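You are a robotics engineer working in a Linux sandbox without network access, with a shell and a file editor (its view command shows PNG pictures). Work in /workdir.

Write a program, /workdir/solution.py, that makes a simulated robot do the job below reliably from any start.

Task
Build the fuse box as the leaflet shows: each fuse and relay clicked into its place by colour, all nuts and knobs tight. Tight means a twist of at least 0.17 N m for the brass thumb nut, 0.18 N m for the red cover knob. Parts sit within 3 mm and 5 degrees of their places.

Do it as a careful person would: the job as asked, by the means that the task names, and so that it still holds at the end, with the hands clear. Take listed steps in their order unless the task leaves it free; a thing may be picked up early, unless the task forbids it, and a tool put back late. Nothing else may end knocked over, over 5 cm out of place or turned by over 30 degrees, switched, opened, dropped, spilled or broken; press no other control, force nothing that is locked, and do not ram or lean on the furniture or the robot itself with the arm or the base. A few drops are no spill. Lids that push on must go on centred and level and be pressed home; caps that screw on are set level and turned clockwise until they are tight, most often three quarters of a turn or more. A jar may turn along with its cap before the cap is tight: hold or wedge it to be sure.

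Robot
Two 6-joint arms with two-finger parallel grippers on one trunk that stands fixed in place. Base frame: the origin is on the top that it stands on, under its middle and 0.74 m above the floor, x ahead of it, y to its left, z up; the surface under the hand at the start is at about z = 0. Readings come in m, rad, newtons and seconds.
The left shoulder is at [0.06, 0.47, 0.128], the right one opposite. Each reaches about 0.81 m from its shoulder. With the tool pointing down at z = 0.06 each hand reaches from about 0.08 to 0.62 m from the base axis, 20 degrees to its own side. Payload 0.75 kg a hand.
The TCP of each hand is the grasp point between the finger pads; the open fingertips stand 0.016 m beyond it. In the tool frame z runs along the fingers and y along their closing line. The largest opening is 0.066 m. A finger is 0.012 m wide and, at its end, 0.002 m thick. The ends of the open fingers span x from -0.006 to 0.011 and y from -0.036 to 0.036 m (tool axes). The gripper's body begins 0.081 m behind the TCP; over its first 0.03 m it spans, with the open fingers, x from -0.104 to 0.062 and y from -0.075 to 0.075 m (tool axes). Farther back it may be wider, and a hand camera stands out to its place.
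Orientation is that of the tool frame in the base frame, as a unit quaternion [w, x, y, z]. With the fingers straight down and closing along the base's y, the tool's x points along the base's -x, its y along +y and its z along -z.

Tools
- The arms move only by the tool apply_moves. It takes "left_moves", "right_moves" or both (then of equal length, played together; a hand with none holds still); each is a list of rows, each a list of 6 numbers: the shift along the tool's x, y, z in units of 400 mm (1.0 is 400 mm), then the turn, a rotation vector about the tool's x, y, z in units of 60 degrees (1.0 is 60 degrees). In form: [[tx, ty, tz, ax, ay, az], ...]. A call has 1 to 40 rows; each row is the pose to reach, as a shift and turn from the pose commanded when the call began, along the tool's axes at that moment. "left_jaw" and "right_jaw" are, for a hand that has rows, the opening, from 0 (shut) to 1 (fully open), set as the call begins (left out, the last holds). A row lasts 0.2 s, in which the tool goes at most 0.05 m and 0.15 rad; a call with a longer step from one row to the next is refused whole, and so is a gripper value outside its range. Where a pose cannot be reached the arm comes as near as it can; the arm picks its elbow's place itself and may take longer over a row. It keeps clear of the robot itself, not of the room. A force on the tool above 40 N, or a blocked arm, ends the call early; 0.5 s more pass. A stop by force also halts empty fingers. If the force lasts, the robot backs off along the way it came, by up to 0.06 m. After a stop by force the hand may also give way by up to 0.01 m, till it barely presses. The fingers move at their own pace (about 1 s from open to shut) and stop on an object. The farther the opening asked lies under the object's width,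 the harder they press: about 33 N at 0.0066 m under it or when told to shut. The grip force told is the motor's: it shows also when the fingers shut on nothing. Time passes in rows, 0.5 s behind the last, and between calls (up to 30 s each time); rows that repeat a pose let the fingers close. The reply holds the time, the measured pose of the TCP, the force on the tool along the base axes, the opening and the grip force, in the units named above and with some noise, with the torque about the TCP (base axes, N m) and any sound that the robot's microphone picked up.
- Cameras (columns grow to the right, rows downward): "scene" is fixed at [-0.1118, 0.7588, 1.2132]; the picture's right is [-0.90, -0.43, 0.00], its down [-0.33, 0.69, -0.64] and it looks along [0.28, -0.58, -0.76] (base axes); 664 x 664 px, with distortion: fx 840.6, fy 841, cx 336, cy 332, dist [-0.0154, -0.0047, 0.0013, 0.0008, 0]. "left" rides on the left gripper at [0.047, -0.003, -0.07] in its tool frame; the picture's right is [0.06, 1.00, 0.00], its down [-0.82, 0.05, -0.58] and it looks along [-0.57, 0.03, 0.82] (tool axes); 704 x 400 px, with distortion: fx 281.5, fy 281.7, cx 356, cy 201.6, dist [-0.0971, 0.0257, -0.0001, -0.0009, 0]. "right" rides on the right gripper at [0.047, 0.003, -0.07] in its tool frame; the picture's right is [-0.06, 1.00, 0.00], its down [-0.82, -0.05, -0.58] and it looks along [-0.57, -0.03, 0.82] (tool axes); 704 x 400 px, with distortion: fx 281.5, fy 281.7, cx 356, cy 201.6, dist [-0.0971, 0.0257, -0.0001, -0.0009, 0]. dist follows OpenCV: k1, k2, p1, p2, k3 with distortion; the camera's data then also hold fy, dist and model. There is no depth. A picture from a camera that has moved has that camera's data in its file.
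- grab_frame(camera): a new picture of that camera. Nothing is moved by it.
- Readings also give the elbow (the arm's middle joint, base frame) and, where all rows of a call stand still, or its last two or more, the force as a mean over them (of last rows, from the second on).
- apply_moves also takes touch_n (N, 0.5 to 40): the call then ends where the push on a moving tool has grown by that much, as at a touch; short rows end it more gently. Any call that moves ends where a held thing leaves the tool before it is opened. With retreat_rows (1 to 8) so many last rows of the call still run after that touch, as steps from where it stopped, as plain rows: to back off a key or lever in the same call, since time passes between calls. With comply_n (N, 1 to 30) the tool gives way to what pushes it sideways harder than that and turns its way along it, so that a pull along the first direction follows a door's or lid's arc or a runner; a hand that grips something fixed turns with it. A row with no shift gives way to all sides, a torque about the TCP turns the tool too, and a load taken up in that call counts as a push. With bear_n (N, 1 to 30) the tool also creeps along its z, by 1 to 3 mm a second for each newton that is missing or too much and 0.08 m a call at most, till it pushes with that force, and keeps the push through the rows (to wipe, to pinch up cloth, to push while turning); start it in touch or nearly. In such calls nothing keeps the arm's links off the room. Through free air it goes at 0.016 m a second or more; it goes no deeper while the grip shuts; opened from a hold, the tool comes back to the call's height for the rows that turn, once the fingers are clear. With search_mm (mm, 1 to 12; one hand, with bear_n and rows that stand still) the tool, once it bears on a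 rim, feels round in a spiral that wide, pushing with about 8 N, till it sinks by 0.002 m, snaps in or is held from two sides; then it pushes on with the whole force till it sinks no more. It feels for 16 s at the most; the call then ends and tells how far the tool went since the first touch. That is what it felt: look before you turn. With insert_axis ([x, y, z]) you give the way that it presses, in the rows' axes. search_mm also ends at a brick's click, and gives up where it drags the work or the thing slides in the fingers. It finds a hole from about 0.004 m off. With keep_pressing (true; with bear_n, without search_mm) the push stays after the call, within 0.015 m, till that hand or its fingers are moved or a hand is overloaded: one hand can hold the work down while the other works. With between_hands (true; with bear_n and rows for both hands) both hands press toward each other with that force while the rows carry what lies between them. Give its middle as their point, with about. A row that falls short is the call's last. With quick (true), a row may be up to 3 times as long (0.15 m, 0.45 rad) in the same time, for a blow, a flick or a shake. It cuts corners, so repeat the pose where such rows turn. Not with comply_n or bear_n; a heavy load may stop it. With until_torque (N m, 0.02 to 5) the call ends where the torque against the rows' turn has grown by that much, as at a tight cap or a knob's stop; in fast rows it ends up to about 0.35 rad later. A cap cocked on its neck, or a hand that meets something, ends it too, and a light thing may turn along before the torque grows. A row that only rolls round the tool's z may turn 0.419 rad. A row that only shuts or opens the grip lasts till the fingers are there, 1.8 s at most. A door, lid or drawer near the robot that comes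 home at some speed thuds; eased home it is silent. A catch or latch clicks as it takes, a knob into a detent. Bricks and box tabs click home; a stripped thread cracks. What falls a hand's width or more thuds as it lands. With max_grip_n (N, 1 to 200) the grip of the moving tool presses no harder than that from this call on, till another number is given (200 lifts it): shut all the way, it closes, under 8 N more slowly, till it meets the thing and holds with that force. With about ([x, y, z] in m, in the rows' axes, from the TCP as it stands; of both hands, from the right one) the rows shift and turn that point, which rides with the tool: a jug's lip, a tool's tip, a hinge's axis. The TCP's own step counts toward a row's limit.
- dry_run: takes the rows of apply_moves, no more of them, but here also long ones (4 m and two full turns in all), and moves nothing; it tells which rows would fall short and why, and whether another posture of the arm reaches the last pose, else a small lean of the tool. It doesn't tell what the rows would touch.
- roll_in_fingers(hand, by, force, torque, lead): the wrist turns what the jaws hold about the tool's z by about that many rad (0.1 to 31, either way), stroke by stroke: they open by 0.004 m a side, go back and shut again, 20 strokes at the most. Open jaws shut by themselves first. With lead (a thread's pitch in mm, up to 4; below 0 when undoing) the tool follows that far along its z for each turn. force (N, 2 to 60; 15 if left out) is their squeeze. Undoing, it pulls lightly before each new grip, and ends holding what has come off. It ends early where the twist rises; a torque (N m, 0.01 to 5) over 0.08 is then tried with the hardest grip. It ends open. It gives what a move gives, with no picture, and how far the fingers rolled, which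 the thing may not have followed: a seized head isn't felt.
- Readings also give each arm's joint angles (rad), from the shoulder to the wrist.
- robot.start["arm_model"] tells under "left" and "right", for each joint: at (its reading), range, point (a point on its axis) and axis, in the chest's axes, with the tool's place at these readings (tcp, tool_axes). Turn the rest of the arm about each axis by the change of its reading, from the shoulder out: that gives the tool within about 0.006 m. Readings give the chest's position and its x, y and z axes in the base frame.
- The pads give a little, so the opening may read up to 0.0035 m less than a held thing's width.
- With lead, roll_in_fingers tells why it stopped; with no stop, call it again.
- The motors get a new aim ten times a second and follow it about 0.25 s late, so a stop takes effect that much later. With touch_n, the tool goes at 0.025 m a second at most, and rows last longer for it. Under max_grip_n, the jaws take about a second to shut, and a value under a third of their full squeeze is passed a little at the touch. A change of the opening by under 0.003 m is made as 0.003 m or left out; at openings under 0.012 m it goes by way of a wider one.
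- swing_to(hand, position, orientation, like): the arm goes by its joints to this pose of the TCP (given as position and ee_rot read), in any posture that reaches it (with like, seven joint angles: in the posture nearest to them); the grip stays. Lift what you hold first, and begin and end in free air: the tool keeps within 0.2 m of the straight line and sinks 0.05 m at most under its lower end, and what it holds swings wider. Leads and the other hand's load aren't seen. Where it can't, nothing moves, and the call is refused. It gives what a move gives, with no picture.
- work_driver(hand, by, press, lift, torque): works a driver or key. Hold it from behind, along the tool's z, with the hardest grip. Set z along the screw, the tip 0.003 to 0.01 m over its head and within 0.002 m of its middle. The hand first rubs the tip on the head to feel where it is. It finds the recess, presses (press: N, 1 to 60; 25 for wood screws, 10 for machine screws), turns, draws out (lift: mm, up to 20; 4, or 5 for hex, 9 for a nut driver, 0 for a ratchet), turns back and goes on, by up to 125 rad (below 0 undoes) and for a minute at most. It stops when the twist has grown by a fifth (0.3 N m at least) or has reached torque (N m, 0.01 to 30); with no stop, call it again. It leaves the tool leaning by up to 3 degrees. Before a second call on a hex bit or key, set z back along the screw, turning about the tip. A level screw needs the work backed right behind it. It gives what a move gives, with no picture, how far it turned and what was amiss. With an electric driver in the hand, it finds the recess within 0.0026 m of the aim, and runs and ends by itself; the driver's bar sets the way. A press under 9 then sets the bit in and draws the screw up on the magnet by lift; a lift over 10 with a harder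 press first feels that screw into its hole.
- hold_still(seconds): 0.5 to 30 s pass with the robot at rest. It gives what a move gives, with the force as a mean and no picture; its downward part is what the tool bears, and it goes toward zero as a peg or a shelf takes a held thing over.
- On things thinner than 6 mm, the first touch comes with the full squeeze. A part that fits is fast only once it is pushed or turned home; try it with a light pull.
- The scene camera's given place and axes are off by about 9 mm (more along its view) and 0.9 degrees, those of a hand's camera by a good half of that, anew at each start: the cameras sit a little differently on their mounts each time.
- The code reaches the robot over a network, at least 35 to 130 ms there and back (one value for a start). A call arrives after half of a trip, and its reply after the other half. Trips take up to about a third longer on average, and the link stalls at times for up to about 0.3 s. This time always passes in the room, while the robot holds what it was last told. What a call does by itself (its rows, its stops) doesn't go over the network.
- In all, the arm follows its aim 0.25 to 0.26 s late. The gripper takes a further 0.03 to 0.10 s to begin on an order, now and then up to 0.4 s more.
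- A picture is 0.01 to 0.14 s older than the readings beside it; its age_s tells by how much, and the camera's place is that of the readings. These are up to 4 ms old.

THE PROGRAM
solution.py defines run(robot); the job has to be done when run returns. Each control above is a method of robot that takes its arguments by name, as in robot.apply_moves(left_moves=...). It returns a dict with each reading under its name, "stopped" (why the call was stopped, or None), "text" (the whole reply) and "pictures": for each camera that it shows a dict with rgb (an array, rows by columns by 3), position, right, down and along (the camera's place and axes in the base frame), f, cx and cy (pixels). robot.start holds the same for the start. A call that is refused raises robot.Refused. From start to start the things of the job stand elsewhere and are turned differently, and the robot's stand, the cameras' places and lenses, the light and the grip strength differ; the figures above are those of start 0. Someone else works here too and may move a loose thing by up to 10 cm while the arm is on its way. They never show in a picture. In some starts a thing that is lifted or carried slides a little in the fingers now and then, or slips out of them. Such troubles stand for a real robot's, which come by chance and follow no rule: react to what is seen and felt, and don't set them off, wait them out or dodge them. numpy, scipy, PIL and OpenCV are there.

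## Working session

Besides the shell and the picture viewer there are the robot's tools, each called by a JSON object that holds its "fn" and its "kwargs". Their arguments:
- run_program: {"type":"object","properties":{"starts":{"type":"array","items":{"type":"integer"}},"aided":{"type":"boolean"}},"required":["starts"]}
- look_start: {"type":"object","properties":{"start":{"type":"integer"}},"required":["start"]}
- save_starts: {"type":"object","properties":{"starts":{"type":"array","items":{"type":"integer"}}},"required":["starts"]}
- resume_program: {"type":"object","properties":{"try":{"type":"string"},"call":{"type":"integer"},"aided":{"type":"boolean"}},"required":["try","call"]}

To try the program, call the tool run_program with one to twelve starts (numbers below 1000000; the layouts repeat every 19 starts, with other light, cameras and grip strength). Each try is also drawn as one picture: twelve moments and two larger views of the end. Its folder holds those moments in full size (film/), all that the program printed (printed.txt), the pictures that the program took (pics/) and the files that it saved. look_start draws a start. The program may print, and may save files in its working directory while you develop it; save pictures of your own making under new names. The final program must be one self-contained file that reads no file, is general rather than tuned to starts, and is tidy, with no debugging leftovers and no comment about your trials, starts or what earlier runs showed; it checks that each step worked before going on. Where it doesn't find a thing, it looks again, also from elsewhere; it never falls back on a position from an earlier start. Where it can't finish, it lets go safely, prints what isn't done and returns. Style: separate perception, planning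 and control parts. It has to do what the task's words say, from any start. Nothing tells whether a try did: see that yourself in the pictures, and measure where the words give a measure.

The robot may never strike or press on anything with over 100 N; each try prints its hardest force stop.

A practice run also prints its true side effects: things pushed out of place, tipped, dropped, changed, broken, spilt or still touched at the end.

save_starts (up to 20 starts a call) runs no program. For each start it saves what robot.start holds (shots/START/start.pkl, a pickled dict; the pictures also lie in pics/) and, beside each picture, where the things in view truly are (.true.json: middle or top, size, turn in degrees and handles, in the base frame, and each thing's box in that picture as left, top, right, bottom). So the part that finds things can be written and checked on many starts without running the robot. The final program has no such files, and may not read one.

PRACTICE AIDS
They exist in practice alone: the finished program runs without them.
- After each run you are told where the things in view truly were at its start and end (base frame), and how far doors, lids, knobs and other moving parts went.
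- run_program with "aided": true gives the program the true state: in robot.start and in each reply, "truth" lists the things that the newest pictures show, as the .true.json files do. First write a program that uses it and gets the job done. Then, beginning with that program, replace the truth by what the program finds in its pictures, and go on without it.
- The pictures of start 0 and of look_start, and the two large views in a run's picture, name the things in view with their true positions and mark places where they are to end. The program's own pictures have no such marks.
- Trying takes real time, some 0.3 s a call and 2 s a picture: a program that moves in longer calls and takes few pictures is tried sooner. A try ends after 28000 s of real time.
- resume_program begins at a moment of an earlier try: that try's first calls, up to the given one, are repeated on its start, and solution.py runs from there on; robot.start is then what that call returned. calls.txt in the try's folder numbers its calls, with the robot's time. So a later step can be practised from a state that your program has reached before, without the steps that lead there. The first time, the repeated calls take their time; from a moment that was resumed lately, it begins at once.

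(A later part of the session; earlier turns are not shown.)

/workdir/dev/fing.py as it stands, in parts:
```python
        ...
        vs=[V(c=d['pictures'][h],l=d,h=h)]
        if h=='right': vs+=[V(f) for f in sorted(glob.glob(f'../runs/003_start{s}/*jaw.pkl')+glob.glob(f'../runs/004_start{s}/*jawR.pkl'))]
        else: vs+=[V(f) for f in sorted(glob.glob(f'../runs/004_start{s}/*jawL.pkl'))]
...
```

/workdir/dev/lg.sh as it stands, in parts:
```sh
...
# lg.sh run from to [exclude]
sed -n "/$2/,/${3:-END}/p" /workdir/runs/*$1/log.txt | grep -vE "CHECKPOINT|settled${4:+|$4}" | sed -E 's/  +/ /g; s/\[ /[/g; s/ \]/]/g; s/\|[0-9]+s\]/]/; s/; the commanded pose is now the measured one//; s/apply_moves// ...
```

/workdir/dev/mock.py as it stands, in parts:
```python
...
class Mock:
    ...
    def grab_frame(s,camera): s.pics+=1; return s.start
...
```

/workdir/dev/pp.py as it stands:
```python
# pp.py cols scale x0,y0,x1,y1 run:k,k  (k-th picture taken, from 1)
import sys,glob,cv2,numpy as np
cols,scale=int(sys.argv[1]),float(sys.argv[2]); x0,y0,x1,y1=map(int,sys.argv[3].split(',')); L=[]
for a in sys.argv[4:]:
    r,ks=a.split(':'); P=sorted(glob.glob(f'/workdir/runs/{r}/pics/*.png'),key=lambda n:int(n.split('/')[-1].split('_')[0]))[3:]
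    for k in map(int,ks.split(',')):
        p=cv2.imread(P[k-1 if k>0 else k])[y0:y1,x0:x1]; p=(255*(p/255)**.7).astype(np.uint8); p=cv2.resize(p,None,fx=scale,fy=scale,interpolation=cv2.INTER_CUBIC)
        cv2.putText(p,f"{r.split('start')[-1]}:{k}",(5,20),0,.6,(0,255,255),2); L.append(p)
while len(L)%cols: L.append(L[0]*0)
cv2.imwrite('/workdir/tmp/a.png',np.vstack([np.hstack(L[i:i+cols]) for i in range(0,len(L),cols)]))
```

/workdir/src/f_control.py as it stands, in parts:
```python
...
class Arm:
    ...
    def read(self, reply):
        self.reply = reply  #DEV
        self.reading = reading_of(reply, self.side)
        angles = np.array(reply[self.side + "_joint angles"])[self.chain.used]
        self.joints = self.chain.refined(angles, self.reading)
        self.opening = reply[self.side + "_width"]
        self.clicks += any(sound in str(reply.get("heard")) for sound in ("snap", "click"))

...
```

View /workdir/tmp/a.png

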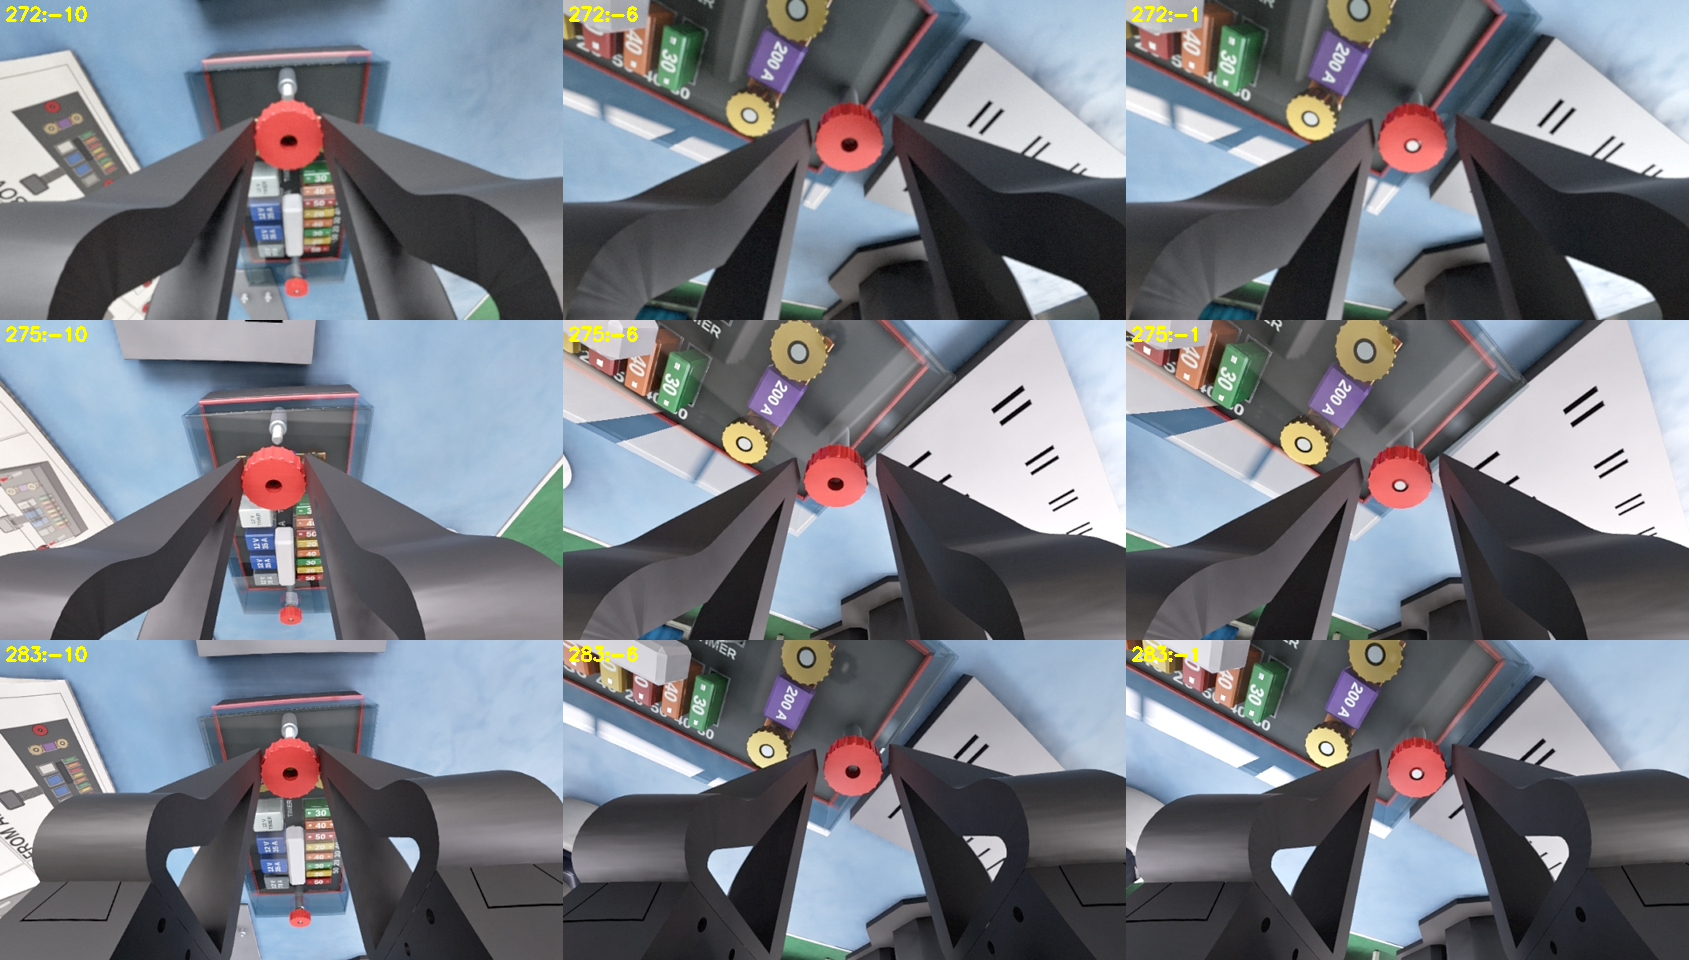

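```bash
cd /workdir; sed -n '664,717p' runs/033_start277/calls.txt | awk '{printf "%s:%s:%s ", $1,$2,substr($4,1,5)}'; echo; cd dev; python3 pp.py 3 0.8 0,0,704,400 033_start277:102,103,104 033_start281:106,107,108,109,110,111,112,113,114; for r in 023 028 030; do grep -aH "seated? cover" ../runs/${r}_start*/log.txt | sed 's/..\/runs\///; s/\/log.txt//; s/  */ /g' | cut -c1-150; done | awk '{print}' | head -50
```

```text
664:1367.8:apply 665:1375.3:apply 666:1375.4:grab_ 667:1376.7:swing 668:1378.5:apply 669:1379.9:apply 670:1381.4:apply 671:1382.8:apply 672:1384.2:apply 673:1385.7:apply 674:1387.9:apply 675:1390.2:apply 676:1392.4:apply 677:1394.7:apply 678:1396.9:apply 679:1398.3:apply 680:1399.6:apply 681:1401.8:apply 682:1402.7:swing 683:1407.4:apply 684:1407.5:grab_ 685:1409.7:apply 686:1410.5:swing 687:1412.6:apply 688:1414.0:apply 689:1415.5:apply 690:1416.7:apply 691:1419.0:apply 692:1426.8:apply 693:1426.9:grab_ 694:1428.2:swing 695:1430.3:apply 696:1431.7:apply 697:1434.0:apply 698:1436.2:apply 699:1438.4:apply 700:1439.9:apply 701:1441.1:apply 702:1443.3:apply 703:1444.2:swing 704:1444.3:grab_ 705:1446.6:apply 706:1447.5:swing 707:1449.3:apply 708:1450.7:apply 709:1452.2:apply 710:1453.6:apply 711:1455.1:apply 712:1457.4:apply 713:1458.8:apply 714:1461.1:apply 715:1461.9:swing 716:1465.7:apply 717:1465.8:grab_ 
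023_start130:[741|p100|1438s] seated? cover [ 0.1 0. -0.1 -0.2 0.4 -0.2] 50 [1.0, 0.13, 0.43, 0.42, 0.21]
023_start131:[716|p98|1363s] seated? cover [-0.2 0.4 -0.4 0.1 0. 0.2] 88 [0.88, 0.29, 0.49, 0.28, 0.31]
023_start132:[775|p107|1526s] seated? cover [-0.1 -0.1 -0.1 0.1 0.3 0.4] 87 [0.97, 0.15, 0.55, 0.4, 0.28]
023_start133:[762|p110|1500s] seated? cover [ 0.3 -0.3 0. 0.6 0.3 0. ] 91 [0.98, 0.24, 0.4, 0.22, 0.26]
023_start134:[665|p100|1358s] seated? cover [ 0.4 -0.3 0.1 0.1 -0.1 0. ] 91 [0.95, 0.23, 0.42, 0.32, 0.38]
023_start136:[758|p107|1512s] seated? cover [-0.2 0.2 -0.1 -0.6 -0.4 0.3] 89 [0.98, 0.27, 0.29, 0.39, 0.3]
023_start137:[709|p99|1372s] seated? cover [-0.1 0.3 -1.3 0.1 0.6 0.1] 78 [0.96, 0.3, 0.44, 0.27, 0.3]
023_start138:[751|p100|1445s] seated? cover [-0. -0.3 -0.4 -0.2 0.2 -0. ] 102 [0.95, 0.29, 0.47, 0.23, 0.28]
023_start139:[719|p99|1409s] seated? cover [ 0.4 -0.1 -0. -0.2 0.3 -0.2] 92 [0.93, 0.16, 0.36, 0.29, 0.24]
023_start140:[902|p153|1861s] seated? cover [ 0. -0. 0. 0.1 0.4 0.1] 71 [0.99, 0.33, 0.63, 0.37, 0.54]
023_start141:[767|p109|1578s] seated? cover [-0. 0.2 0. -0.2 -0.2 0.1] 82 [0.94, 0.15, 0.36, 0.36, 0.3]
028_start212:[742|p106|1477s] seated? cover [ 0.4 -0.5 -0.4 -0.4 0.3 -0.1] 87 [0.93, 0.22, 0.53, 0.4, 0.27]
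028_start213:[719|p99|1464s] seated? cover [-0.3 -0. -1. 0. -0.3 -0.8] 79 [0.9, 0.31, 0.33, 0.29, 0.4]
028_start214:[730|p98|1426s] seated? cover [ 0.4 0.2 0.2 -0.3 0.5 0.3] 96 [0.95, 0.2, 0.41, 0.42, 0.32]
028_start215:[719|p100|1442s] seated? cover [ 0. -0.3 -0.1 -0.4 0.1 -0.3] 97 [0.96, 0.17, 0.32, 0.29, 0.39]
028_start217:[759|p105|1504s] seated? cover [ 0.4 -0.1 -0.2 0.2 0.3 -0.1] 102 [0.98, 0.18, 0.38, 0.43, 0.29]
028_start219:[764|p108|1497s] seated? cover [-0.1 -0.5 0.1 -0.2 0. 0. ] 84 [0.88, 0.28, 0.42, 0.34, 0.46]
028_start220:[727|p100|1431s] seated? cover [ 0.4 -0. -0. -0.1 0.2 -0. ] 89 [0.95, 0.18, 0.58, 0.19, 0.47]
028_start221:[692|p98|1356s] seated? cover [-0.3 0.2 -0.2 0.2 0.4 -0. ] 84 [0.93, 0.3, 0.46, 0.28, 0.58]
028_start222:[771|p114|1523s] seated? cover [ 0.2 -0.2 0.3 -0.4 0.2 -0.2] 83 [0.86, 0.32, 0.51, 0.36, 0.45]
028_start223:[716|p106|1425s] seated? cover [-0.6 -0.1 -0.4 -0.1 0.2 -0.2] 95 [0.97, 0.17, 0.5, 0.28, 0.26]
030_start240:[777|p111|1612s] seated? cover [0.4 0.4 0.3 0.2 0.2 0.2] 85 [0.9, 0.28, 0.52, 0.29, 0.46]
030_start241:[957|p126|1880s] seated? cover [-0.3 0.2 0.1 -0.3 0.2 0.4] 78 [0.83, 0.27, 0.47, 0.31, 0.3]
030_start242:[749|p112|1504s] seated? cover [-0. -0.4 -0.1 0.1 0.3 -0.5] 58 [0.97, 0.23, 0.54, 0.38, 0.41]
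030_start243:[1045|p138|1915s] seated? cover [ 0.3 -0.1 0.5 0.4 0.3 0.2] 83 [0.92, 0.3, 0.48, 0.35, 0.42]
030_start244:[773|p107|1538s] seated? cover [ 0.7 -0.5 0.3 0.1 0.3 -0.1] 95 [0.96, 0.29, 0.44, 0.35, 0.35]
030_start245:[785|p99|1536s] seated? cover [-0. 0.8 8.9 -0.1 -0.4 1. ] 48 [0.38, 0.45, 0.6, 0.54, 0.42]
030_start245:[787|p100|1540s] seated? cover [ 2.6 0.7 9.4 -0.5 -4.2 -0. ] 79 [0.27, 0.41, 0.51, 0.54, 0.34]
030_start245:[789|p101|1545s] seated? cover [ 2.7 1.4 7.9 0.4 -4.8 -0.5] 94 [0.46, 0.34, 0.46, 0.63, 0.41]
030_start245:[815|p106|1593s] seated? cover [ 0.9 0.1 -0.3 -0.2 0.3 -0.1] 90 [0.93, 0.28, 0.42, 0.32, 0.54]
030_start246:[764|p109|1523s] seated? cover [ 0.5 -0.4 0.1 0.1 0.1 -0.2] 91 [0.96, 0.27, 0.52, 0.47, 0.47]
030_start247:[742|p110|1450s] seated? cover [-0.1 0.3 0.1 0.4 -0.2 0. ] 97 [0.96, 0.17, 0.45, 0.38, 0.28]
030_start248:[784|p115|1635s] seated? cover [-0.2 0. -0.5 0.3 0.4 0. ] 61 [0.94, 0.27, 0.66, 0.37, 0.32]
030_start249:[791|p100|1549s] seated? cover [ 2.7 -0.9 7.8 -0.2 -4. -0.4] 62 [0.42, 0.25, 0.5, 0.64, 0.35]
030_start249:[793|p101|1553s] seated? cover [ 2.7 -0.7 7.6 -0.3 -5.1 -0.4] 100 [0.47, 0.37, 0.45, 0.59, 0.43]
030_start249:[795|p102|1557s] seated? cover [ 2.7 -0.2 8.3 -0.1 -4.6 -0.3] 62 [0.19, 0.08, 0.42, 0.49, 0.38]
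030_start249:[829|p108|1616s] seated? cover [ 0.7 0.2 -0.1 -0.2 -0. 0.2] 86 [0.92, 0.28, 0.46, 0.45, 0.35]
030_start250:[739|p103|1471s] seated? cover [-0.4 -0.3 -0.3 -0.2 -0.1 -0.4] 72 [0.94, 0.24, 0.44, 0.36, 0.63]
030_start251:[1058|p114|1965s] seated? cover [-0.2 -0.5 -0.2 -0.5 0.2 -0.1] 74 [0.97, 0.12, 0.5, 0.26, 0.34]
```

View /workdir/tmp/a.png

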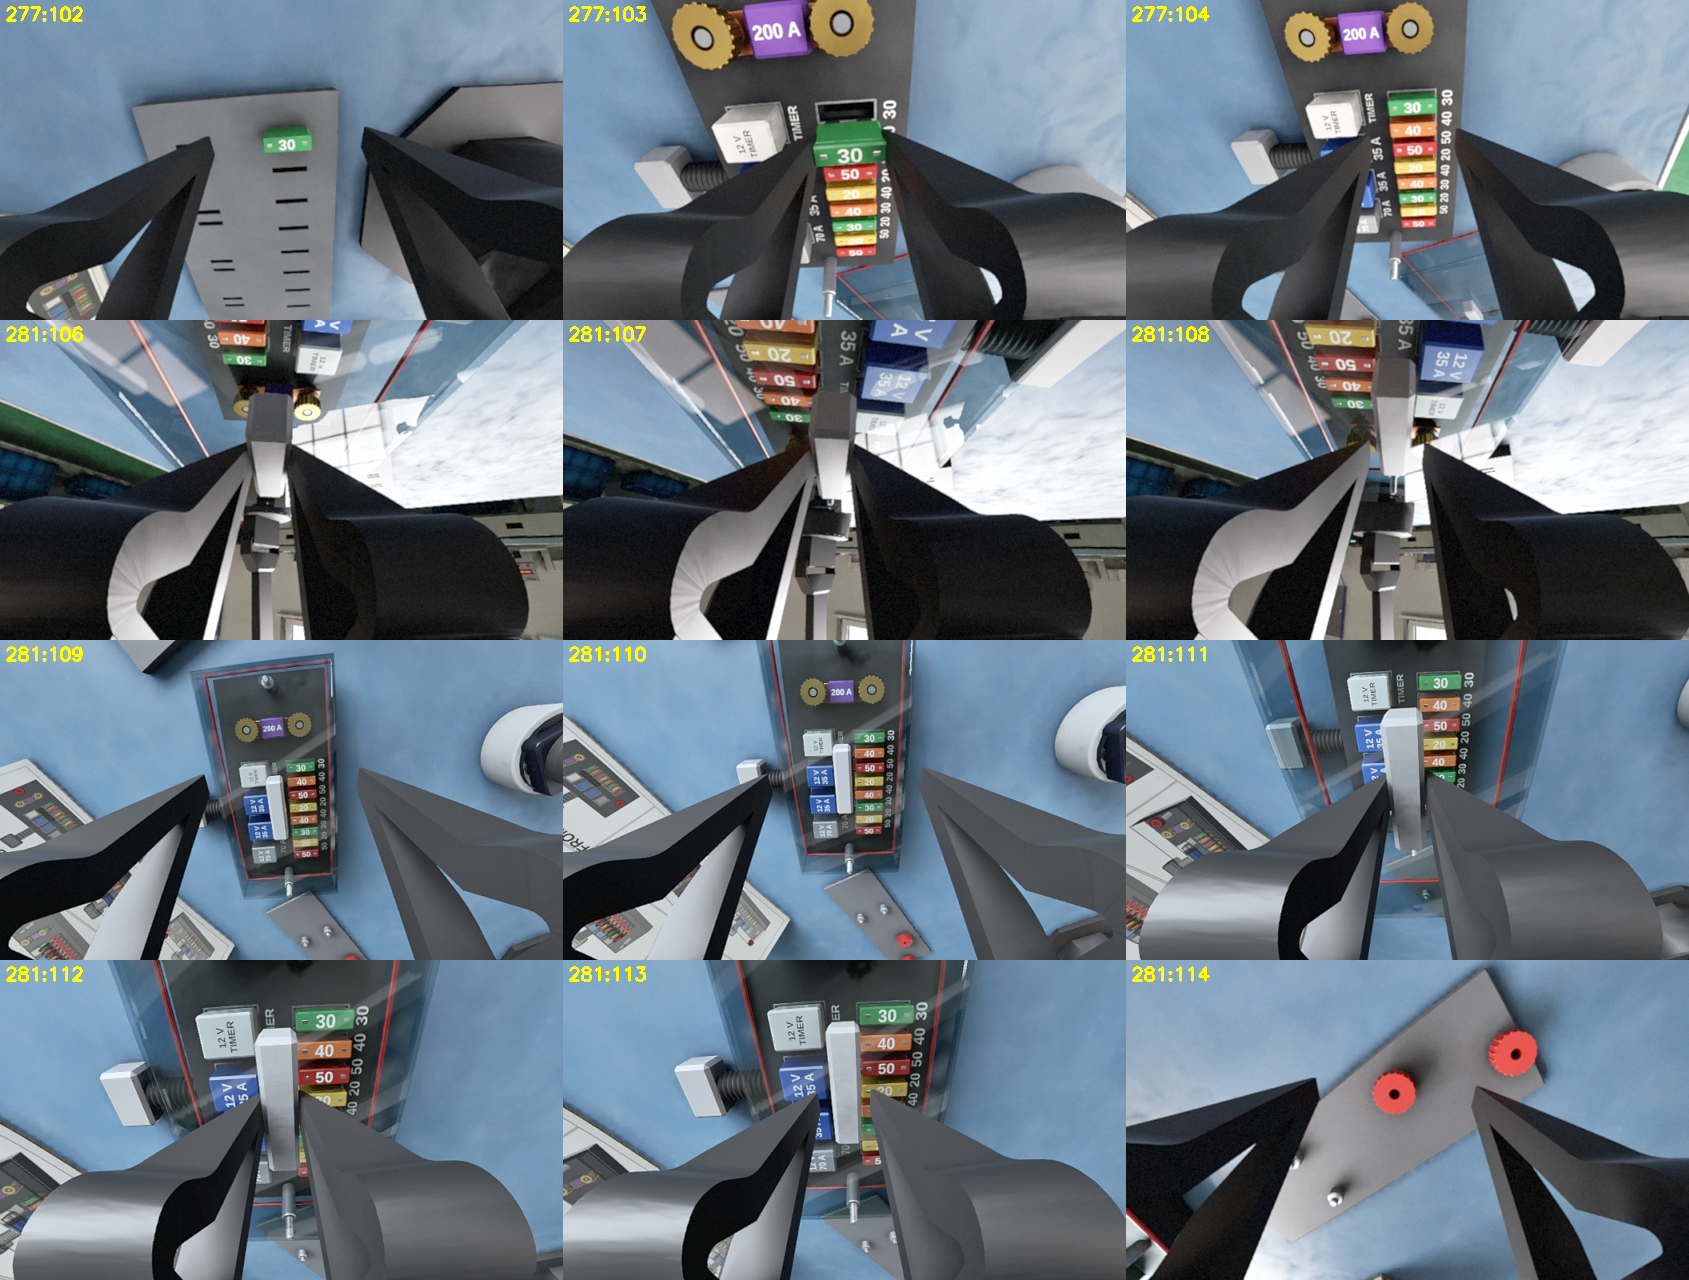

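```bash
cd /workdir; cat > solution.py <<'E'
def run(robot):
    s = robot.start
    print('heard', s.get('heard'), 'force', s['right_contact_force'], 'pos', s['right_position'], 'time', s.get('time'))
    for _ in range(2):
        r = robot.hold_still(seconds=0.5)
        print('then', r.get('heard'))
    r = robot.grab_frame(camera='right')
    for t in r.get('truth', []):
        if 'blade' in str(t): print(str(t)[:130])
E
```

```text
(no output)
```

{"fn": "resume_program", "kwargs": {"try": "033_start277", "call": 712, "aided": true}}

```text
start 277: the program ran to its end; ended at 1460 s after 3 calls; force stops 0; side effects: fb fuse2 is still touched; picture: runs/034_start277/film.png
truly, at the start (base frame, m): fuse box body middle [0.213, -0.139, 0.039], turned -102.0 degrees; main fuse middle [0.375, 0.079, 0.014], turned -88.0 degrees; flat washer middle [0.354, 0.127, 0.012], turned -98.0 degrees; flat washer middle [0.402, 0.115, 0.016], turned -90.0 degrees; clear cover middle [0.152, 0.156, 0.026], turned -82.0 degrees; red blade fuse middle [0.225, -0.492, 0.022], turned -90.0 degrees; yellow blade fuse middle [0.225, -0.352, 0.022], turned -90.0 degrees; green blade fuse middle [0.225, -0.548, 0.022], turned -90.0 degrees; orange blade fuse middle [0.225, -0.408, 0.022], turned -90.0 degrees; yellow blade fuse middle [0.225, -0.436, 0.022], turned -90.0 degrees; red blade fuse middle [0.225, -0.38, 0.022], turned -90.0 degrees; orange blade fuse middle [0.225, -0.52, 0.022], turned -90.0 degrees; green blade fuse middle [0.225, -0.464, 0.022], turned -90.0 degrees; grey power relay middle [0.295, -0.479, 0.024], turned -90.0 degrees; blue power relay middle [0.295, -0.363, 0.024], turned -90.0 degrees; blue power relay middle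 [0.295, -0.537, 0.024], turned -90.0 degrees
truly, at the end (base frame, m): fuse box body middle [0.204, -0.15, 0.039], turned -105.0 degrees; main fuse middle [0.152, -0.209, 0.041], turned -105.0 degrees; flat washer middle [0.178, -0.216, 0.04], turned -112.0 degrees; clear cover middle [0.152, 0.156, 0.026], turned -82.0 degrees; red blade fuse middle [0.149, -0.133, 0.03], turned -105.0 degrees; yellow blade fuse middle [0.164, -0.075, 0.03], turned -105.0 degrees; green blade fuse middle [0.141, -0.162, 0.031], turned -105.0 degrees; orange blade fuse middle [0.156, -0.104, 0.03], turned -105.0 degrees; yellow blade fuse middle [0.153, -0.119, 0.03], turned -105.0 degrees; red blade fuse middle [0.168, -0.06, 0.03], turned -105.0 degrees; orange blade fuse middle [0.145, -0.147, 0.03], turned -105.0 degrees; green blade fuse middle [0.16, -0.089, 0.03], turned -105.0 degrees; grey power relay middle [0.215, -0.078, 0.032], turned -105.0 degrees; blue power relay middle [0.206, -0.109, 0.032], turned -105.0 degrees; blue power relay middle [0.199, -0.14, 0.032], turned -105.0 degrees; white power relay middle [0.19, -0.17, 0.032], turned -105.0 degrees
heard snap force [1.2, 2.1, 15.9] pos [0.1326, -0.1561, 0.0654] time 1457.4
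then None
then None
{'name': 'red blade fuse', 'centre': [0.149, -0.133, 0.03], 'size': [0.009, 0.029, 0.033], 'yaw': -105.0, 'tilt': 1, 'foot_top_z':
{'name': 'yellow blade fuse', 'centre': [0.164, -0.075, 0.03], 'size': [0.009, 0.029, 0.033], 'yaw': -105.0, 'tilt': 1, 'foot_top_
{'name': 'green blade fuse', 'centre': [0.141, -0.162, 0.031], 'size': [0.009, 0.029, 0.033], 'yaw': -105.0, 'tilt': 2, 'foot_top_
{'name': 'orange blade fuse', 'centre': [0.156, -0.104, 0.03], 'size': [0.009, 0.029, 0.033], 'yaw': -105.0, 'tilt': 0, 'foot_top_
{'name': 'yellow blade fuse', 'centre': [0.153, -0.119, 0.03], 'size': [0.009, 0.029, 0.033], 'yaw': -105.0, 'tilt': 1, 'foot_top_
{'name': 'red blade fuse', 'centre': [0.168, -0.06, 0.03], 'size': [0.009, 0.029, 0.033], 'yaw': -105.0, 'tilt': 0, 'foot_top_z': 
{'name': 'orange blade fuse', 'centre': [0.145, -0.147, 0.03], 'size': [0.009, 0.029, 0.033], 'yaw': -105.0, 'tilt': 0, 'foot_top_
{'name': 'green blade fuse', 'centre': [0.16, -0.089, 0.03], 'size': [0.009, 0.029, 0.033], 'yaw': -105.0, 'tilt': 0, 'foot_top_z'
```

```bash
cd /workdir; cp tmp/solution_v2.py solution.py
```

```text
(no output)
```

```bash
cd /workdir; cmp solution.py runs/032_start260/solution.py && cmp solution.py runs/033_start283/solution.py && echo "identical to the validated file"; python3 -c "import ast;ast.parse(open('solution.py').read());print('parses')"; cat runs/03[23]_start*/printed.txt | sed 's/^part [0-9]* //; s/stopped in row.*held thing/held thing/; s/; the commanded.*//' | sort | uniq -c
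```

```text
identical to the validated file
parses
      2 (brass nut): held thing left the tool
      2 (brass nut): the brass nut is not where it was
      1 (cover): held thing left the tool
      2 (cover): it does not show in its place
      1 (main fuse): the fingers missed the main fuse
      3 (red knob): the red knob is not where it was
      2 (washer): held thing left the tool
      1 (washer): the washer is not where it was
      1 (yellow fuse): held thing left the tool
     24 The fuse box is built.
```

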